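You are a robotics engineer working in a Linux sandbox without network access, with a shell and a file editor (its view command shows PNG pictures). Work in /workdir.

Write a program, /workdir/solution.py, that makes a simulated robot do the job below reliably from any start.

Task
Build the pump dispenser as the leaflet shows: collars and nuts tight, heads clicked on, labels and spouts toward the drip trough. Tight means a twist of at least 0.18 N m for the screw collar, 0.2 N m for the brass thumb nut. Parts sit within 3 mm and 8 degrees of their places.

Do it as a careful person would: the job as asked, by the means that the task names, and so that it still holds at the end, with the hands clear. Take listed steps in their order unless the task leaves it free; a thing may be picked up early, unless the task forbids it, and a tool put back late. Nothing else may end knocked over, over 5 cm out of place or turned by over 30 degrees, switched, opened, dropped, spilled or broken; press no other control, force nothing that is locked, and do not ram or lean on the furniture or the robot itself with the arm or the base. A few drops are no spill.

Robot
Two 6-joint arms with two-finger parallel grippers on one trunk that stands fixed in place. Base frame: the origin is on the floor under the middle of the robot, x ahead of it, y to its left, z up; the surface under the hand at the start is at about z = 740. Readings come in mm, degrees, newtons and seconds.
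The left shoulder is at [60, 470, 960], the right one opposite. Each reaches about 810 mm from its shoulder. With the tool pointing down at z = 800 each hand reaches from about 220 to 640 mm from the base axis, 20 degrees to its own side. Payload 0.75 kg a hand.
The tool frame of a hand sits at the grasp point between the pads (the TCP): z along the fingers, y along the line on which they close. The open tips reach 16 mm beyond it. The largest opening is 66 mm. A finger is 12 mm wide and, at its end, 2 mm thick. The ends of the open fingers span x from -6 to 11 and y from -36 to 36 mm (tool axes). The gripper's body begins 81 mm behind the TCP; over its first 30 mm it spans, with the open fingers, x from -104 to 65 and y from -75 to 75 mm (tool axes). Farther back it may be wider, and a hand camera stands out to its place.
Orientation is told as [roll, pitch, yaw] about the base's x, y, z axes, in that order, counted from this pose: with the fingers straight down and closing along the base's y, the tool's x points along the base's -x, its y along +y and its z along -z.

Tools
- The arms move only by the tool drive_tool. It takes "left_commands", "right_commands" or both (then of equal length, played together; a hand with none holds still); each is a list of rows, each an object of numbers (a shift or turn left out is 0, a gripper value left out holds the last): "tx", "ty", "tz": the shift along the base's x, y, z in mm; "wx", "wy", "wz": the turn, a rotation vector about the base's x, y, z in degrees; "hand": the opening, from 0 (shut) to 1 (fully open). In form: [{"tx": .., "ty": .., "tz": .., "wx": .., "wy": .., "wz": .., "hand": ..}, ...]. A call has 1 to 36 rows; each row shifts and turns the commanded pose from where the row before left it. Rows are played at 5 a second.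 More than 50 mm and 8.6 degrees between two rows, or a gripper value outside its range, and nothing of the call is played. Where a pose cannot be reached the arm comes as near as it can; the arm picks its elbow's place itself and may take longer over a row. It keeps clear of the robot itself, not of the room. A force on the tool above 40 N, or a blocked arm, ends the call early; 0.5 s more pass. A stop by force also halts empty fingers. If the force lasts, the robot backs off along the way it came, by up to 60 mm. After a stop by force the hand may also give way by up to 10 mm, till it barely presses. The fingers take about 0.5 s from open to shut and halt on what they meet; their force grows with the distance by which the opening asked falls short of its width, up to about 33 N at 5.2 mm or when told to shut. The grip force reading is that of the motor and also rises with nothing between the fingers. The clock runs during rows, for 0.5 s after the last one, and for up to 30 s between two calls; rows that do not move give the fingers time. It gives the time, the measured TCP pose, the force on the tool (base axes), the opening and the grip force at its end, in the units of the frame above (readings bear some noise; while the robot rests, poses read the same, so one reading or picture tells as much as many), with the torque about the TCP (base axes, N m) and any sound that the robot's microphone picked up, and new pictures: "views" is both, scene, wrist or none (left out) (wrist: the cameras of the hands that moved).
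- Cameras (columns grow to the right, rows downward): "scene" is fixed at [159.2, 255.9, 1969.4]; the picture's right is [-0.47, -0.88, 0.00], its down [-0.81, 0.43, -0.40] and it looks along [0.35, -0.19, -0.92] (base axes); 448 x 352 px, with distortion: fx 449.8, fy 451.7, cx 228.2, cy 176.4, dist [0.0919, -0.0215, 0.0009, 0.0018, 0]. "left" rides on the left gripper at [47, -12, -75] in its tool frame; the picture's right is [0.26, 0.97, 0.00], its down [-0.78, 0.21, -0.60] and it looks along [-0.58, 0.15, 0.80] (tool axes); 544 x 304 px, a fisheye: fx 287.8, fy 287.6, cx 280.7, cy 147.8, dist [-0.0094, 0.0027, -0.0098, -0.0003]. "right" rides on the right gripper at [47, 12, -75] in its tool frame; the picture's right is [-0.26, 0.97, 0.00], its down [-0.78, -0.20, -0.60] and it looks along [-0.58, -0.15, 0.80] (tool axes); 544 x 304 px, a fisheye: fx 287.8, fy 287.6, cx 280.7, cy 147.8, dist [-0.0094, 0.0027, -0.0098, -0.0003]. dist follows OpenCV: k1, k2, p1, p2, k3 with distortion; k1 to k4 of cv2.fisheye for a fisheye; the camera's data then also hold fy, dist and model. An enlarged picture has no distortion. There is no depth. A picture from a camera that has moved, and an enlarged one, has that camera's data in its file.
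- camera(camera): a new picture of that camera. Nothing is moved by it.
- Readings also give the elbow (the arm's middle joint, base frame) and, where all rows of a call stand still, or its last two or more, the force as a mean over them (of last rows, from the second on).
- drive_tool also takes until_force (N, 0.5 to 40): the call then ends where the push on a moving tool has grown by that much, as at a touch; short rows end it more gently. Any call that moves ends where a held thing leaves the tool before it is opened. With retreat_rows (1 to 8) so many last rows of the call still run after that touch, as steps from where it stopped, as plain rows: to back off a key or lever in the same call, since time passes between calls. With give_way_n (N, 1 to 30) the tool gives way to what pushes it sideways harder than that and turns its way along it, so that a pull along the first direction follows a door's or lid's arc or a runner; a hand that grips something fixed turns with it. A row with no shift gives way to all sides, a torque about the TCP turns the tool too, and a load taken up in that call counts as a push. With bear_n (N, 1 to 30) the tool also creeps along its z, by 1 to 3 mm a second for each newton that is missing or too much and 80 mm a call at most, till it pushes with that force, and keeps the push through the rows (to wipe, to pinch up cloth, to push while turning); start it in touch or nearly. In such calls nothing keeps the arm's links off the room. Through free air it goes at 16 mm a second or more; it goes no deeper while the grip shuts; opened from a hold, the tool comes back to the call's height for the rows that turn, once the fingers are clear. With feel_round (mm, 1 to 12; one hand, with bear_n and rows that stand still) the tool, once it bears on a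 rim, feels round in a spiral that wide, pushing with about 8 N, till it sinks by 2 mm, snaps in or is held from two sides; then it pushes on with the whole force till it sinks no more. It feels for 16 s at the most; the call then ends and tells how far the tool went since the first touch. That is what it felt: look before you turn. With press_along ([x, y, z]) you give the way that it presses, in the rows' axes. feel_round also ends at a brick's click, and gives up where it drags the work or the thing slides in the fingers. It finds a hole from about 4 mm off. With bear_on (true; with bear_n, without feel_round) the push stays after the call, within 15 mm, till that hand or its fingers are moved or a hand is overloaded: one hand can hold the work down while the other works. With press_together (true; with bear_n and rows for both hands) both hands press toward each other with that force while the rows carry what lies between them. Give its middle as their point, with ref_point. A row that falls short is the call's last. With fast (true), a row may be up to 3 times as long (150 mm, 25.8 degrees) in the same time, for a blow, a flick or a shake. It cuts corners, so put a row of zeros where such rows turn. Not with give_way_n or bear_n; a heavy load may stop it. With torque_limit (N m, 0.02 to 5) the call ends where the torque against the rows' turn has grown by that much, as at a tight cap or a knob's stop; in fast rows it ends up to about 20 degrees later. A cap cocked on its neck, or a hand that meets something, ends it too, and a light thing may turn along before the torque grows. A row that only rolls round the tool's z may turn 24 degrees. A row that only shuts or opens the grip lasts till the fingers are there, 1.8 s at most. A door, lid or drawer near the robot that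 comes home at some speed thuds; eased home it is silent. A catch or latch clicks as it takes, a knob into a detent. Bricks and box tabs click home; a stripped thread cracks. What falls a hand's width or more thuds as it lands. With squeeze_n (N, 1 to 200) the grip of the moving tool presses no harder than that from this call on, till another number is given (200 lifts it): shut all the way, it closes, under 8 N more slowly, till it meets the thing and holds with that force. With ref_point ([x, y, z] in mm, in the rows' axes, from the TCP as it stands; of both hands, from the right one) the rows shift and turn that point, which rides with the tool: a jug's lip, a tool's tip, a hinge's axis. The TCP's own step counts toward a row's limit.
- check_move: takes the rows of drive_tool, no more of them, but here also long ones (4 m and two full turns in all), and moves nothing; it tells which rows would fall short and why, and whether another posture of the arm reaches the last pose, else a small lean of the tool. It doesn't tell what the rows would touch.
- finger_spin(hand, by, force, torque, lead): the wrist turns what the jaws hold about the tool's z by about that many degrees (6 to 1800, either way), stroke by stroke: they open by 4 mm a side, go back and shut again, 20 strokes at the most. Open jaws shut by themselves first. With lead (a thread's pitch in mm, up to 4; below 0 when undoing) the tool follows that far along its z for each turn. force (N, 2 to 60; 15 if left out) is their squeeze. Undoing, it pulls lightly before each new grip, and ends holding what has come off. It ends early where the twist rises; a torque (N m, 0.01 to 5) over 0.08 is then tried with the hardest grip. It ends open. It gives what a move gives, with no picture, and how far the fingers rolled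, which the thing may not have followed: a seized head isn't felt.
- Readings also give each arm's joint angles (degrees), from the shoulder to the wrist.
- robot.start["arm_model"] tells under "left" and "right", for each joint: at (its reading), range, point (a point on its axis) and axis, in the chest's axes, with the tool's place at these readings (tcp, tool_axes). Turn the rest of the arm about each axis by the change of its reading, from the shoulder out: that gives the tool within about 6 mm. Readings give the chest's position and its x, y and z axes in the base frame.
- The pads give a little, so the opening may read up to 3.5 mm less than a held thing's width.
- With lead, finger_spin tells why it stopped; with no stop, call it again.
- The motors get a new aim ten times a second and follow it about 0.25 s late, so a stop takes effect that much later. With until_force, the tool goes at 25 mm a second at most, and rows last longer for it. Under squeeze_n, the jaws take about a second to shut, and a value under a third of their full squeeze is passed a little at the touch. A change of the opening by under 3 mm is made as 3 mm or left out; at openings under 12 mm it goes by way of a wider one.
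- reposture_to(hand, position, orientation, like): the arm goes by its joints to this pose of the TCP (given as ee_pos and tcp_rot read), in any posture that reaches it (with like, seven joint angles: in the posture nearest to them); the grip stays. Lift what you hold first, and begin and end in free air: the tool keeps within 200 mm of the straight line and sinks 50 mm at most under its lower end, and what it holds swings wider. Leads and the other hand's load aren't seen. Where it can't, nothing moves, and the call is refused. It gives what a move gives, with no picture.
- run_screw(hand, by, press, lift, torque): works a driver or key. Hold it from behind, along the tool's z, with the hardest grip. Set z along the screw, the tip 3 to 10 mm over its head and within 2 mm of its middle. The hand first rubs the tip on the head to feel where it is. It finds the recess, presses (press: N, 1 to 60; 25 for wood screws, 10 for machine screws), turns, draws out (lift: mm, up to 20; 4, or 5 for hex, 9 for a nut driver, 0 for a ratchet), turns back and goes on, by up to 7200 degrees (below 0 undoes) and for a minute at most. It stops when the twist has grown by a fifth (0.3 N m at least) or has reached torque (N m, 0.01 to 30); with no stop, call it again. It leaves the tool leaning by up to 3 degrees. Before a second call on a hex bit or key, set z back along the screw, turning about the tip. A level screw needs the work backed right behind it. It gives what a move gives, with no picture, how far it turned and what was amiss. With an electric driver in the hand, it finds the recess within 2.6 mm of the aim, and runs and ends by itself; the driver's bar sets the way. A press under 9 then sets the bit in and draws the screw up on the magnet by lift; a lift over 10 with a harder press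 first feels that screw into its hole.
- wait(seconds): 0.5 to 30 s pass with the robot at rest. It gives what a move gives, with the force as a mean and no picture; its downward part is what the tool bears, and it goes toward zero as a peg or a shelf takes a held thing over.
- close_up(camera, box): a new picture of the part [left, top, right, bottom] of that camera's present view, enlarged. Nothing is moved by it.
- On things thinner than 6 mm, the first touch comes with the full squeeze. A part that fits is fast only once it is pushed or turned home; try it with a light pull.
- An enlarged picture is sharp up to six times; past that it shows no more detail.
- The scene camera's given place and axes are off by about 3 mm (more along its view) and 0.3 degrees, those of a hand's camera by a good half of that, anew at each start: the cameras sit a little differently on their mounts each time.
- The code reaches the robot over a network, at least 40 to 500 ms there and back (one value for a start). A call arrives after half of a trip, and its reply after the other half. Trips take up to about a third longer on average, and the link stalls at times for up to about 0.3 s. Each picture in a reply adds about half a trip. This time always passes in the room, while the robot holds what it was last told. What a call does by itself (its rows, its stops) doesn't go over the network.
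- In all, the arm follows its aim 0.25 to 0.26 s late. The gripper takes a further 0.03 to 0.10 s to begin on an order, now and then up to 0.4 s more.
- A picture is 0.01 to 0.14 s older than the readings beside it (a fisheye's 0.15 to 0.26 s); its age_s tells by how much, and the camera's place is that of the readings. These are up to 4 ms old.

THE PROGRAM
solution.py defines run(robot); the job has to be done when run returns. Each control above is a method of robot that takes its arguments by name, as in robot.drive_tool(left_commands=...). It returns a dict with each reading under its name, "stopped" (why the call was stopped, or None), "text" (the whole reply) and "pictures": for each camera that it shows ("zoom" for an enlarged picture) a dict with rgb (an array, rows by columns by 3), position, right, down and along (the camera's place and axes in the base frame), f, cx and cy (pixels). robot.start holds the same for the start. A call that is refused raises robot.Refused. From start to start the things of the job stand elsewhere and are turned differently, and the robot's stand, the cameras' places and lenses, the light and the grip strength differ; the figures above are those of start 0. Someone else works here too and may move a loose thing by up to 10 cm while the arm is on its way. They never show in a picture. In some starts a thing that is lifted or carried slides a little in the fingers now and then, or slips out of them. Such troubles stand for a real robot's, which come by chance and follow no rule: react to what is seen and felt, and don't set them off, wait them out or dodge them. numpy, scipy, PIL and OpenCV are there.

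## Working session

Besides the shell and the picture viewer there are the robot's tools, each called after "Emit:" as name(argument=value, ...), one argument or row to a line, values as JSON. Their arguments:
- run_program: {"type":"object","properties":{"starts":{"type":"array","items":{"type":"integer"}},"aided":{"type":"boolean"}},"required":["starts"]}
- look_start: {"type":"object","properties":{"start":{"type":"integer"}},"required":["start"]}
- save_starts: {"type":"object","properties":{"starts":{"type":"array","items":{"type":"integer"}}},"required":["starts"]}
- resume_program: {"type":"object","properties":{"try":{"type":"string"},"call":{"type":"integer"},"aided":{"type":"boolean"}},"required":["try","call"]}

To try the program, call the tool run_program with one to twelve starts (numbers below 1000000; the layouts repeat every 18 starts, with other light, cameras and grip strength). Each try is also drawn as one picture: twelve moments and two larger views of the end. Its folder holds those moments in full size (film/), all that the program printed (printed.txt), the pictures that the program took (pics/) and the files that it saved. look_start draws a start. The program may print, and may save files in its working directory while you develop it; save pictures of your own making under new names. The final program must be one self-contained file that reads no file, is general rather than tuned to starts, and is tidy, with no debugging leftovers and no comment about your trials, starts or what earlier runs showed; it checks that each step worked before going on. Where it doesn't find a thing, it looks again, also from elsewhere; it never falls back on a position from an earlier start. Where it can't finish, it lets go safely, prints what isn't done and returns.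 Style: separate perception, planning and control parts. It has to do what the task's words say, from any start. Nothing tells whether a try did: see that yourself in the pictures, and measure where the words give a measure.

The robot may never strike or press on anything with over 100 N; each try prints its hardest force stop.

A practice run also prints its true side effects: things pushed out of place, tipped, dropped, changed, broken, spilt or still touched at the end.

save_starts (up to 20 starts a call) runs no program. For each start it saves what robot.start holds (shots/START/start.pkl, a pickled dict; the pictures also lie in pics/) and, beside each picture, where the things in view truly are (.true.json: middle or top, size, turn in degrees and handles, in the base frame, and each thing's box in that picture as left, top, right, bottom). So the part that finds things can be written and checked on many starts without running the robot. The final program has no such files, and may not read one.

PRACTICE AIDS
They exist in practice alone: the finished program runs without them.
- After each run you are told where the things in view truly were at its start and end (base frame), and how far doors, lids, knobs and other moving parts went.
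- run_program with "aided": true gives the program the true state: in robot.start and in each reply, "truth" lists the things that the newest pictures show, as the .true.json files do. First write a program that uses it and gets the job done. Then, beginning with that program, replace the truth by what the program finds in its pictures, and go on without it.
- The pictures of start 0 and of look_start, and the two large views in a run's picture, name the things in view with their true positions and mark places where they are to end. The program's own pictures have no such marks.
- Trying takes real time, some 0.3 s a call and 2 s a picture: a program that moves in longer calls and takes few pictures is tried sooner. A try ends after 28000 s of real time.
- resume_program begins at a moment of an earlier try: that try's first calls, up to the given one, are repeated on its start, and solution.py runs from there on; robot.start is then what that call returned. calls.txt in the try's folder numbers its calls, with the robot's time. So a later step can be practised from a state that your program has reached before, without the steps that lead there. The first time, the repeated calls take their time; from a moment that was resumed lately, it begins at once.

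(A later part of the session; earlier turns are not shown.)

```bash
cd /workdir; ls runs | tail -15
```

```text
050_start155
050_start159
050_start160
051_start124
051_start126
051_start127
051_start128
051_start129
051_start130
051_start131
051_start132
051_start133
051_start135
051_start136
051_start138
```

```bash
cd /workdir; grep -v "move\|opening\|miss" runs/051_start126/log.txt | cut -c1-170 | tail -150 | head -110; cat runs/051_start126/printed.txt | tail -30
```

```text
 626  1010 SETDOWN [326.9  10.8] 
 626  1010 PICK right nut [ 592. -264.  740.] cost 0.9 tilt 12
 629  1017   look 0.4s  nut 0.64 d0.8/0.7 | lea95
 631  1019   look 0.4s  nut 0.64 d0.5/0.4 | lea94
 633  1022   look 0.1s  nut 0.65 d0.2/0.2 | lea93
 635  1023   look 0.1s  nut 0.63 d0.2/0.5 | lea93
 638  1028   > drive_tool  stopped in row 7 (right hand): the held thing left the tool; the commanded pose is now the measured one
 638  1028 SETBACK the thumb nut slipped out of the fingers
 638  1028 RECOVER ck ['nut']
 643  1036   look 0.2s  | lea98 hea95 hea94 hea95
 643  1036   find nut 0.58 [ 573. -303.  753.] -3 90
 644  1036   find nut False [ 573. -303.  753.] -3 90
 644  1036 PICK right nut [ 573. -303.  753.] cost 10.9 tilt 90
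 647  1043   look 0.5s  nut 0.39 d0.5/3.9 | lea91
 647  1043 SETBACK the thumb nut is not where it was
 647  1043 RECOVER ck ['nut']
 650  1048   look 0.2s  | lea97 hea95 hea95 hea95
 650  1048   find nut 0.51 [ 593. -303.  753.] 92 90
 651  1048   find nut 0.49 [ 573. -304.  753.] 0 90
 651  1048 PICK right nut [ 573. -304.  753.] cost 11.8 tilt 90
 654  1054   look 0.6s  nut 0.42 d1.9/1.3 | hea92 hea93
 654  1054 SETBACK the thumb nut is not where it was
 654  1054 RECOVER ck ['nut']
 657  1060   look 0.2s  | lea97 hea95 hea95 hea95
 657  1060   find nut 0.53 [ 594. -303.  753.] -86 90
 658  1060   find nut 0.49 [ 573. -304.  753.] 4 90
 658  1060 PICK right nut [ 573. -304.  753.] cost 11.9 tilt 90
 661  1066   look 0.4s  nut 0.42 d2.0/2.1 | lea92
 661  1066 SETBACK the thumb nut is not where it was
 661  1066 RECOVER ck ['nut']
 664  1072   look 0.2s  | lea97 hea95 hea95 hea95
 664  1072   find nut 0.57 [ 573. -303.  753.] 171 90
 665  1072   find nut 0.52 [ 573. -304.  753.] 13 90
 665  1072 PICK right nut [ 573. -304.  753.] cost 12.4 tilt 90
 668  1078   look 0.4s  nut 0.43 d2.5/2.1 | lea92
 668  1078 SETBACK the thumb nut is not where it was
 668  1078 RECOVER ck ['nut']
 671  1083   look 0.2s  | lea97 hea95 hea95 hea95
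 671  1083   find nut 0.62 [ 573. -303.  753.] 179 90
 672  1083   find nut 0.50 [ 573. -304.  753.] 2 90
 672  1083 PICK right nut [ 573. -304.  753.] cost 12.4 tilt 90
 675  1090   look 0.4s  nut 0.39 d1.9/2.1 | lea92
 675  1090 SETBACK the thumb nut is not where it was
 675  1090 RECOVER ck ['nut']
 678  1095   look 0.2s  | lea97 hea95 hea95 hea95
 678  1095   find nut 0.52 [ 593. -307.  753.] 62 90
 679  1095   find nut 0.51 [ 573. -304.  753.] 2 90
 679  1095 PICK right nut [ 573. -304.  753.] cost 12.4 tilt 90
 682  1102   look 0.4s  nut 0.42 d0.7/2.7 | lea92
 682  1102 SETBACK the thumb nut is not where it was
 682  1102 RECOVER ck ['nut']
 685  1107   look 0.2s  | lea97 hea95 hea95 hea95
 685  1107   find nut 0.52 [ 593. -304.  753.] 89 90
 686  1107   find nut 0.49 [ 573. -304.  753.] -1 90
 686  1107 PICK right nut [ 573. -304.  753.] cost 12.4 tilt 114
 689  1114   look 0.3s  nut 0.50 d4.4/1.4 | lea96
 691  1116   look 0.1s  nut 0.40 d0.3/0.1 | lea95
 691  1116 SETBACK the thumb nut is not where it was
 691  1116 RECOVER ck ['nut']
 694  1121   look 0.2s  | lea97 hea95 hea96 hea95
 694  1121   find nut 0.59 [ 573. -303.  753.] 177 90
 695  1121   find nut 0.51 [ 573. -304.  753.] 1 90
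 695  1121 PICK right nut [ 573. -304.  753.] cost 12.8 tilt 90
 698  1128   look 0.6s  nut 0.45 d2.0/1.2 | hea94 hea91
 698  1128 SETBACK the thumb nut is not where it was
 698  1128 RECOVER ck ['nut']
 701  1134   look 0.2s  | lea97 hea95 hea95 hea95
 701  1134   find nut 0.78 [ 584. -303.  740.] -17 0
 702  1134   find nut 0.52 [ 573. -304.  753.] 2 90
 702  1134 PICK right nut [ 573. -304.  753.] cost 13.3 tilt 90
 705  1141   look 0.5s  nut 0.43 d1.7/1.4 | hea93 hea90
 705  1141 SETBACK the thumb nut is not where it was
 705  1141 RECOVER ck ['nut']
 708  1146   look 0.2s  | lea97 hea95 hea96 hea95
 708  1146   find nut 0.53 [ 594. -302.  753.] -84 90
 709  1146   find nut 0.50 [ 573. -304.  753.] 0 90
 709  1146 PICK right nut [ 573. -304.  753.] cost 13.3 tilt 90
 712  1153   look 0.5s  nut 0.45 d1.9/1.2 | hea93 hea92
 712  1153 SETBACK the thumb nut is not where it was
 712  1153 RECOVER ck ['nut']
 715  1158   look 0.2s  | lea97 hea95 hea96 hea96
 715  1158   find nut 0.52 [ 594. -302.  753.] 98 90
 716  1158   find nut 0.51 [ 573. -304.  753.] 6 90
 716  1158 PICK right nut [ 573. -304.  753.] cost 13.3 tilt 90
 719  1166   look 0.5s  nut 0.48 d1.8/1.5 | hea93 hea93
 719  1166 SETBACK the thumb nut is not where it was
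 719  1166 RECOVER ck ['nut']
 722  1171   look 0.2s  | lea97 hea95 hea96 hea95
 722  1171   find nut 0.54 [ 594. -303.  753.] -88 90
 723  1171   find nut 0.51 [ 573. -304.  753.] -1 90
 723  1171 PICK right nut [ 573. -304.  753.] cost 13.4 tilt 114
 726  1178   look 0.3s  nut 0.53 d3.2/1.4 | lea96
 728  1180   look 0.1s  nut 0.43 d0.2/0.1 | lea95
 728  1180 SETBACK the thumb nut is not where it was
 728  1180 RECOVER ck ['nut']
 731  1185   look 0.2s  | lea97 hea95 hea95 hea95
 731  1185   find nut 0.52 [ 594. -304.  753.] 86 90
 732  1185   find nut 0.51 [ 573. -304.  753.] 2 90
 732  1185 PICK right nut [ 573. -304.  753.] cost 13.9 tilt 114
 735  1193   look 0.3s  nut 0.51 d3.2/1.4 | lea96
 737  1195   look 0.1s  nut 0.41 d0.2/0.1 | lea95
 737  1195 SETBACK the thumb nut is not where it was
 737  1195 RECOVER ck ['nut']
 740  1200   look 0.2s  | lea97 hea95 hea96 hea95
 740  1200   find nut 0.51 [ 594. -303.  753.] -88 90
 741  1200   find nut 0.51 [ 573. -303.  753.] 2 90
 741  1200 PICK right nut [ 573. -303.  753.] cost 13.9 tilt 114
 744  1208   look 0.3s  nut 0.51 d2.6/1.2 | lea96
 746  1210   look 0.1s  nut 0.52 d3.2/6.8 | lea95
 748  1212   look 0.2s  nut 0.38 d1.5/0.9 | lea95
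Trying again, as the thumb nut slipped out of the fingers.
Trying again, as the thumb nut is not where it was.
Trying again, as the thumb nut is not where it was.
Trying again, as the thumb nut is not where it was.
Trying again, as the thumb nut is not where it was.
Trying again, as the thumb nut is not where it was.
Trying again, as the thumb nut is not where it was.
Trying again, as the thumb nut is not where it was.
Trying again, as the thumb nut is not where it was.
Trying again, as the thumb nut is not where it was.
Trying again, as the thumb nut is not where it was.
Trying again, as the thumb nut is not where it was.
Trying again, as the thumb nut is not where it was.
Trying again, as the thumb nut is not where it was.
Trying again, as the thumb nut is not where it was.
Trying again, as the thumb nut is not where it was.
Trying again, as the thumb nut is not where it was.
Trying again, as the thumb nut is not where it was.
Trying again, as the thumb nut is not where it was.
FAILED Setback('the thumb nut is not where it was')
Not done: thumb nut, thumb nut, pump head, pump head, pump head.
```

```bash
cd /workdir; cat src/e_eyes.py
```

```text
# ======================================================================================
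# Perception: tracking known things and finding new ones
# ======================================================================================

ON_TABLE = np.array([1.0, 1.0, 0.0, 0.0, 0.0, 1.0])      # the ways in which a standing thing can move
GOOD_MATCH = 0.5


class Sight:
    """One view of the world."""

    def __init__(self, world, view, camera):
        self.world, self.view, self.camera = world, view, camera
        self.quality, self.in_plain_view = {}, []
        hulls = []
        for hand in world.hands.values():
            if hand is camera.parent:
                hulls += [apply(hand.pose, hull) for hull in finger_hulls(hand.opening)]
            else:
                hulls += arm_hulls(hand.side, hand.true_joints, hand.opening)
        blank = view.rgb.max(axis=2) == 0 if camera is world.scene else False
        view.hidden = cv2.dilate(self.cover(hulls) | blank, np.ones((9, 9))) > 0

    def project(self, points):
        return self.view.project(apply(inverse(self.camera.pose), points))

    def cover(self, hulls):
        return self.view.cover([apply(inverse(self.camera.pose), hull) for hull in hulls])

    def screens(self, *but):
        return [thing.body for thing in self.world.all() if thing not in but]

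    def rating(self, thing):
        """How well a thing, with all that it bears, has matched."""
        return np.median([quality for other, quality in self.quality.items() if thing in (other, other.root)] or 0)

    def confirms(self, thing):
        return self.rating(thing) > GOOD_MATCH

    def fit(self, things, slack=np.zeros(6)):
        """Matches things as one rigid group; None if too little of them is in view."""
        bodies, screens = [thing.body for thing in things], self.screens(*things)
        seen = outline(self.view, self.camera.pose, bodies, screens)
        if len(seen) < max(10, len(bodies[0][0].points) / 16 - 12) or seen.breadth < 2:
            return None
        pivot = seen.points.mean(0)
        covariance = self.world.doubt(things[0], self.camera, pivot) + np.diag(np.square(slack) + 0.05)
        return fit(self.view, self.camera.pose, bodies, screens, seen, pivot, covariance)

    def believe(self, frame, found, roughness=1.0):
        """Feeds a match to the filter, allowing for small errors of the models."""
        ray = found.pivot - self.camera.position
        error = roughness * max(0.2, 0.4 * np.linalg.norm(ray) / self.view.focal[0])
        share = error / (np.linalg.norm(found.seen.points.std(0)) + 1)
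        noise = np.diag([error ** 2] * 3 + [np.degrees(share) ** 2] * 3)
        noise[:3, :3] += np.outer(ray, ray) * share ** 2
        damping = np.linalg.inv(np.eye(6) + found.information @ noise)
        self.world.measure(frame, self.camera, found.pivot, damping @ found.information, damping @ found.pull)

    def track(self, *wanted):
        """Finds the camera's pose from all that stands in view, then the pose of each thing."""
        standing = [thing for thing in self.world.all() if not isinstance(thing.root, Hand)]
        standing.sort(key=lambda thing: np.linalg.norm(thing.position - self.camera.position))
        steady = [thing for thing in standing if self.steady(thing)]
        if steady and np.trace(self.world.doubt(steady[0], self.camera, steady[0].position)) > 6:
            found = self.fit(steady)
            if found and found.quality > 0.4 and len(found.seen) > 100:
                self.believe(steady[np.bincount(found.seen.owner).argmax()], found, roughness=4)
        for thing in sorted(self.world.all(), key=lambda thing: -len(thing.kind.shape.points)):
            if thing in wanted or (thing in steady and self.is_landmark(thing)):
                self.follow(thing, thing in wanted)
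        if any(map(self.confirms, self.quality)):
            for thing in self.in_plain_view:
                thing.lost = self.rating(thing) < (0.42 if thing.kind is STAND else 0.25)
        return self

    def calibrate(self):
        """Finds how a hand camera sits on its mount from its own fingers."""
        hand = self.camera.parent
        bare = copy.copy(self.view)
        bare.hidden = np.zeros_like(bare.hidden)
        found = refine(bare, self.camera.pose, [(finger_shape(hand.opening), hand.pose)], hand.position,
                       self.world.doubt(hand, self.camera, hand.position), reaches=(10, 6, 4, 3, 2))
        if found.quality > GOOD_MATCH:
            self.believe(hand, found)

    def steady(self, thing):
        return np.trace(self.world.doubt(thing, self.world.scene, thing.position)[:2, :2]) < 40

    def pixel_size(self, kind, position):
        return kind.shape.radius * self.view.focal[0] / np.linalg.norm(position - self.camera.position)

    def is_landmark(self, thing):
        return self.pixel_size(thing.kind, thing.position) > 14 and thing.kind is not CRADLE

    def follow(self, thing, insist):
        found = self.fit([thing])
        if not found:
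            return
        if grade(thing, found) < (0.55 if thing.kind is STAND else 0.65 * insist) and not thing.fitted:
            found = self.refit(thing, found)
        if insist and grade(thing, found) < GOOD_MATCH and look_alikes(thing):
            found = self.refit(thing, found, self.best_look_alike(thing, found.motion @ thing.pose))
        self.quality[thing] = grade(thing, found)
        if self.quality[thing] > GOOD_MATCH:
            self.believe(thing, found, roughness=4 if thing.kind is LEAFLET else 1)
        if thing.parent is None and len(found.seen) > (250 if thing.kind is STAND else 50):
            self.in_plain_view.append(thing)

    def refit(self, thing, found, swap=np.eye(4)):
        """Searches more widely for a thing, with its model moved by a swap; keeps to that if it is clearly better."""
        slack = 5 * ON_TABLE if thing.parent is None else np.array([2, 2, 2, 4, 4, 4])
        local, thing.local = thing.local, thing.local @ swap
        wider = self.fit([thing], slack)
        if wider and grade(thing, wider) > max(GOOD_MATCH, grade(thing, found) + 0.12):
            self.world.loosen(thing, slack, pose_of(wider.pivot))
            return wider
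        thing.local = local
        return found

    def best_look_alike(self, thing, pose):
        screens = self.screens(thing)

        def matched_points(swap):
            return refine(self.view, self.camera.pose, [(thing.kind.shape, pose @ swap)], pose[:3, 3], np.eye(6),
                          screens, reaches=(3,)).agreement.sum()

        return max(look_alikes(thing), key=matched_points)

    def printed(self, flask, face):
        """Whether there is print on the face that lies so many degrees round a flask; None if it isn't seen."""
        pose, eye = spun(flask.pose, face), self.camera.position
        y, z = np.meshgrid(np.arange(-14, 15), np.arange(-12, 13))
        points = apply(pose, np.dstack([0 * y, y, z]) + LABEL)
        pixels, brush = self.project(points), np.ones((7, 7))
        seen = self.view.shows(pixels) & in_sight(eye, points.reshape(-1, 3), self.screens(flask)).reshape(y.shape)
        seen = cv2.erode(seen.astype(np.uint8), brush) > 0
        if seen.mean() < 0.6 or unit(apply(pose, LABEL) - eye) @ pose[:3, 0] < 0.3:
            return None
        ink = cv2.morphologyEx(self.view.sample(pixels)[..., 0], cv2.MORPH_BLACKHAT, brush)
        return bool(np.percentile(ink[seen], 90) > 2.5)

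    def colours(self):
        """Each pixel's colour against the table's, as the kinds' colour bounds take it."""
        pixels = self.project(table_grid(15))
        smooth = np.log(cv2.blur(self.view.rgb, (3, 3)).astype(np.float32) + 10)
        table = self.view.pick(smooth, pixels[self.view.shows(pixels)])
        red, green, blue = np.moveaxis(smooth - (np.median(table, axis=0) if len(table) else 0), 2, 0)
        return np.dstack([green, red - green, blue - green])

    def unexplained(self, kind, near):
        """The patches of a kind's colour that belong to no known thing and are not far too large."""
        known = self.cover([apply(thing.pose, hull) for thing in self.world.all() for hull in thing.kind.shape.hulls])
        mask = cv2.inRange(self.colours, *kind.colour)
        mask[self.view.hidden | (cv2.dilate(known, np.ones((7, 7))) > 0)] = 0
        radius = self.pixel_size(kind, near)
        _, patches, sizes, _ = cv2.connectedComponentsWithStats(mask)
        mask[sizes[patches, cv2.CC_STAT_AREA] > 12 * radius ** 2] = 0
        mask = cv2.morphologyEx(mask, cv2.MORPH_CLOSE, np.ones((1 + 2 * int(radius / 10),) * 2))
        return np.pad(mask[1:-1, 1:-1], 1) > 0

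    def colour_share(self, thing):
        """How much of a thing, of all that nothing stands in front of, shows in its own colour."""
        points = apply(thing.pose, thing.kind.shape.skin * (0.8, 0.8, 0.95))
        pixels = self.project(points[in_sight(self.camera.position, points, self.screens(thing))])
        coloured = self.view.pick(cv2.inRange(self.colours, *thing.kind.colour), pixels) > 0
        return np.sum(coloured & self.view.shows(pixels)) / (len(pixels) + 1)

    def right_way_up(self, kind, pose):
        """Whether the shading on top of a collar or nut bears out the end on which a pose has it."""
        if not kind.flat or abs(pose[2, 2]) < 0.7:
            return True
        top = pose_of((*pose[:2, 3], apply(pose, kind.shape.skin)[:, 2].max()))
        rings = [hoops(0 * UP, UP, radius, 1)[0] @ turn(9 * radius * UP) for radius in np.linspace(*kind.flat, 12)]
        dim, bright = np.percentile(self.view.sample(self.project(apply(top, rings)))[..., 0], (15, 85))
        return (bright - dim < 0.16 * (bright + 5)) == (pose[2, 2] > 0)

    def detect(self, thing, rest, area):
        """The best (score, pose, match) of a thing that rests in the given way in an area."""
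        kind, shape = thing.kind, thing.kind.shape
        load = [other for other in self.world.things if other is thing or (other.root is thing and not other.lost)]
        mask = np.any([self.unexplained(part, (*np.mean(area, 0), TABLE_Z)) for part in {one.kind for one in load}], 0)
        core = apply(rest, shape.core)
        rest, core = shifted(rest, core.mean(0) * (-1, -1, 0)), core - core.mean(0) * (1, 1, 0)
        spots = self.world.on_floor(table_grid(8 if shape.radius > 70 else 4, area), thing)
        blurred = cv2.blur(mask.astype(np.float32), (15, 15))
        pixels = self.project(spots + core.mean(0))
        spots = spots[self.view.shows(pixels) & (self.view.pick(blurred, pixels) > 0.1)]
        period = kind.span if tilt_of(rest) < 45 or (tilt_of(rest) > 135 and not kind.span) else 360
        yaws = np.arange(-period / 2, period / 2 + 0.1, 6 if shape.radius > 70 else 10) + yaw_of(thing.pose)
        filled = np.array([self.view.pick(mask, self.project(spots[:, None] + core @ turn(yaw * UP).T)).mean(1)
                           for yaw in yaws])
        best = 0, None, None
        for attempt in range(8):
            if not filled.size or filled.max() < 0.2 or best[0] > (0.85 if attempt < 2 else kind.score):
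                break
            spot = spots[filled.max(0).argmax()]
            near = np.linalg.norm(spots - spot, axis=1) < 30
            variants = [np.r_[spots[near][row.argmax()] - spot, yaw * UP]
                        for yaw, row in zip(wrap(yaws), filled[:, near]) if row.max() > 0.85 * filled.max()]
            pose = shifted(rest, spot)
            corners = spot + core.mean(0) + corners_of([-np.ones(3), np.ones(3)]) * (shape.radius + 15)
            found = match(self.view.crop(self.project(corners), 10), self.camera.pose,
                          [(part.kind.shape, pose @ inverse(thing.pose) @ part.pose) for part in load], spot,
                          np.diag([400, 400, 0.01, 0.01, 0.01, 1e6]), max(10, shape.radius / 8) * np.eye(6)[:2],
                          variants, self.screens())
            pose = found.motion @ pose
            pixels = self.project(apply(pose, shape.core))
            coloured, shown = self.view.pick(mask, pixels).mean(), self.view.shows(pixels).mean()
            score = found.quality * min(1, 5 * coloured, 1.5 * shown)
            best = max(best, (score, pose, found), key=lambda item: item[0])
            filled[:, near] = 0
        return best

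    def find(self, thing, area=TABLE_AREA, tumbled=False):
        """Looks for a lost thing as it is laid out, or in any way that it may lie, and puts it back in the world."""
        kind = thing.kind
        finds = [self.detect(thing, rest, area) for rest in (kind.rests if tumbled else kind.rests[:1])]
        finds = [(score - tilt_of(pose) / 3000, pose, found) for score, pose, found in finds
                 if score > kind.score and (not tumbled or self.right_way_up(kind, pose))]
        if finds:
            self.quality[thing], pose, found = max(finds, key=lambda item: item[0])
            leaning = np.array([0, 0, 6, 4, 4, 0]) * (tumbled and thing.handle is not None and kind.span == 180)
            self.world.put(thing, None, pose, 30 * ON_TABLE + rocking(pose) + leaning)
            found.pivot, found.pull = apply(found.motion, found.pivot), np.zeros(6)
            self.believe(thing, found)
            thing.fitted, thing.haunts = False, []
        return bool(finds)

    def recall(self, thing):
        """Looks for a lost thing where it has sat, or may have dropped in."""
        last = thing.parent, thing.local
        for parent, local in [last] + thing.haunts:
            if isinstance(parent, Thing) and parent.known:
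                self.world.put(thing, parent, local, (1, 1, 2, 1.5, 1.5, 15 if thing.kind is HEAD else 2))
                self.follow(thing, False)
                if self.quality.get(thing, 0) > GOOD_MATCH and self.colour_share(thing) > 0.15:
                    return True
        (thing.parent, thing.local), thing.lost = last, True
        return False


def grade(thing, found):
    """The quality of a thing's match. Only its ends show that a long thing has slid, only its spout a head's turn."""
    shape, index, telling = thing.kind.shape, found.seen.index, []
    if thing.kind in (STAND, TROUGH, BAR):
        telling = found.agreement[np.abs(shape.tangents[index, 1]) < 0.7]
    elif thing.kind is HEAD and tilt_of(thing.pose) < 45:
        telling = found.agreement[shape.points[index, 0] < SPOUT_X]
    return min(found.quality, np.mean(telling) + 0.05) if len(telling) > 8 else found.quality


def look_alikes(thing):
    """The moves in a thing's own frame that hardly change its outline: a head's turns, a lying flask's end for end."""
    if thing.kind is HEAD and tilt_of(thing.pose) < 45:
        return [pose_of(0 * UP, turn(angle * UP)) for angle in range(3, 360, 3)]
    if thing.kind in FLASKS and tilt_of(thing.pose) > 45:
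        return [pose_of(BODY_TOP * UP, turn(OVER))]
    return []


def rocking(pose):
    """The errors of a thing's height and tilt as it rests on the table."""
    return np.full(6, 0.15) if tilt_of(pose) < 45 else np.array([1, 1, 1, 3, 3, 3])


def stitched(views):
    """Joins enlarged pictures from one camera into a single view."""
    focal = np.median([view.focal[0] for view in views])
    low = np.min([-view.centre / view.focal for view in views], axis=0) * focal
    high = np.max([(view.size - view.centre) / view.focal for view in views], axis=0) * focal
    width, height = (high - low).astype(int)
    rgb = np.zeros((height, width, 3), np.uint8)
    for view in views:
        scale = focal / view.focal
        cv2.warpAffine(view.rgb, np.c_[np.diag(scale), -low - scale * view.centre], (width, height), rgb,
                       cv2.INTER_LINEAR, cv2.BORDER_TRANSPARENT)
    right, down, along, position = views[0].pose[:3].T
    return View(dict(rgb=rgb, right=right, down=down, along=along, position=position, f=focal, cx=-low[0], cy=-low[1]))
```

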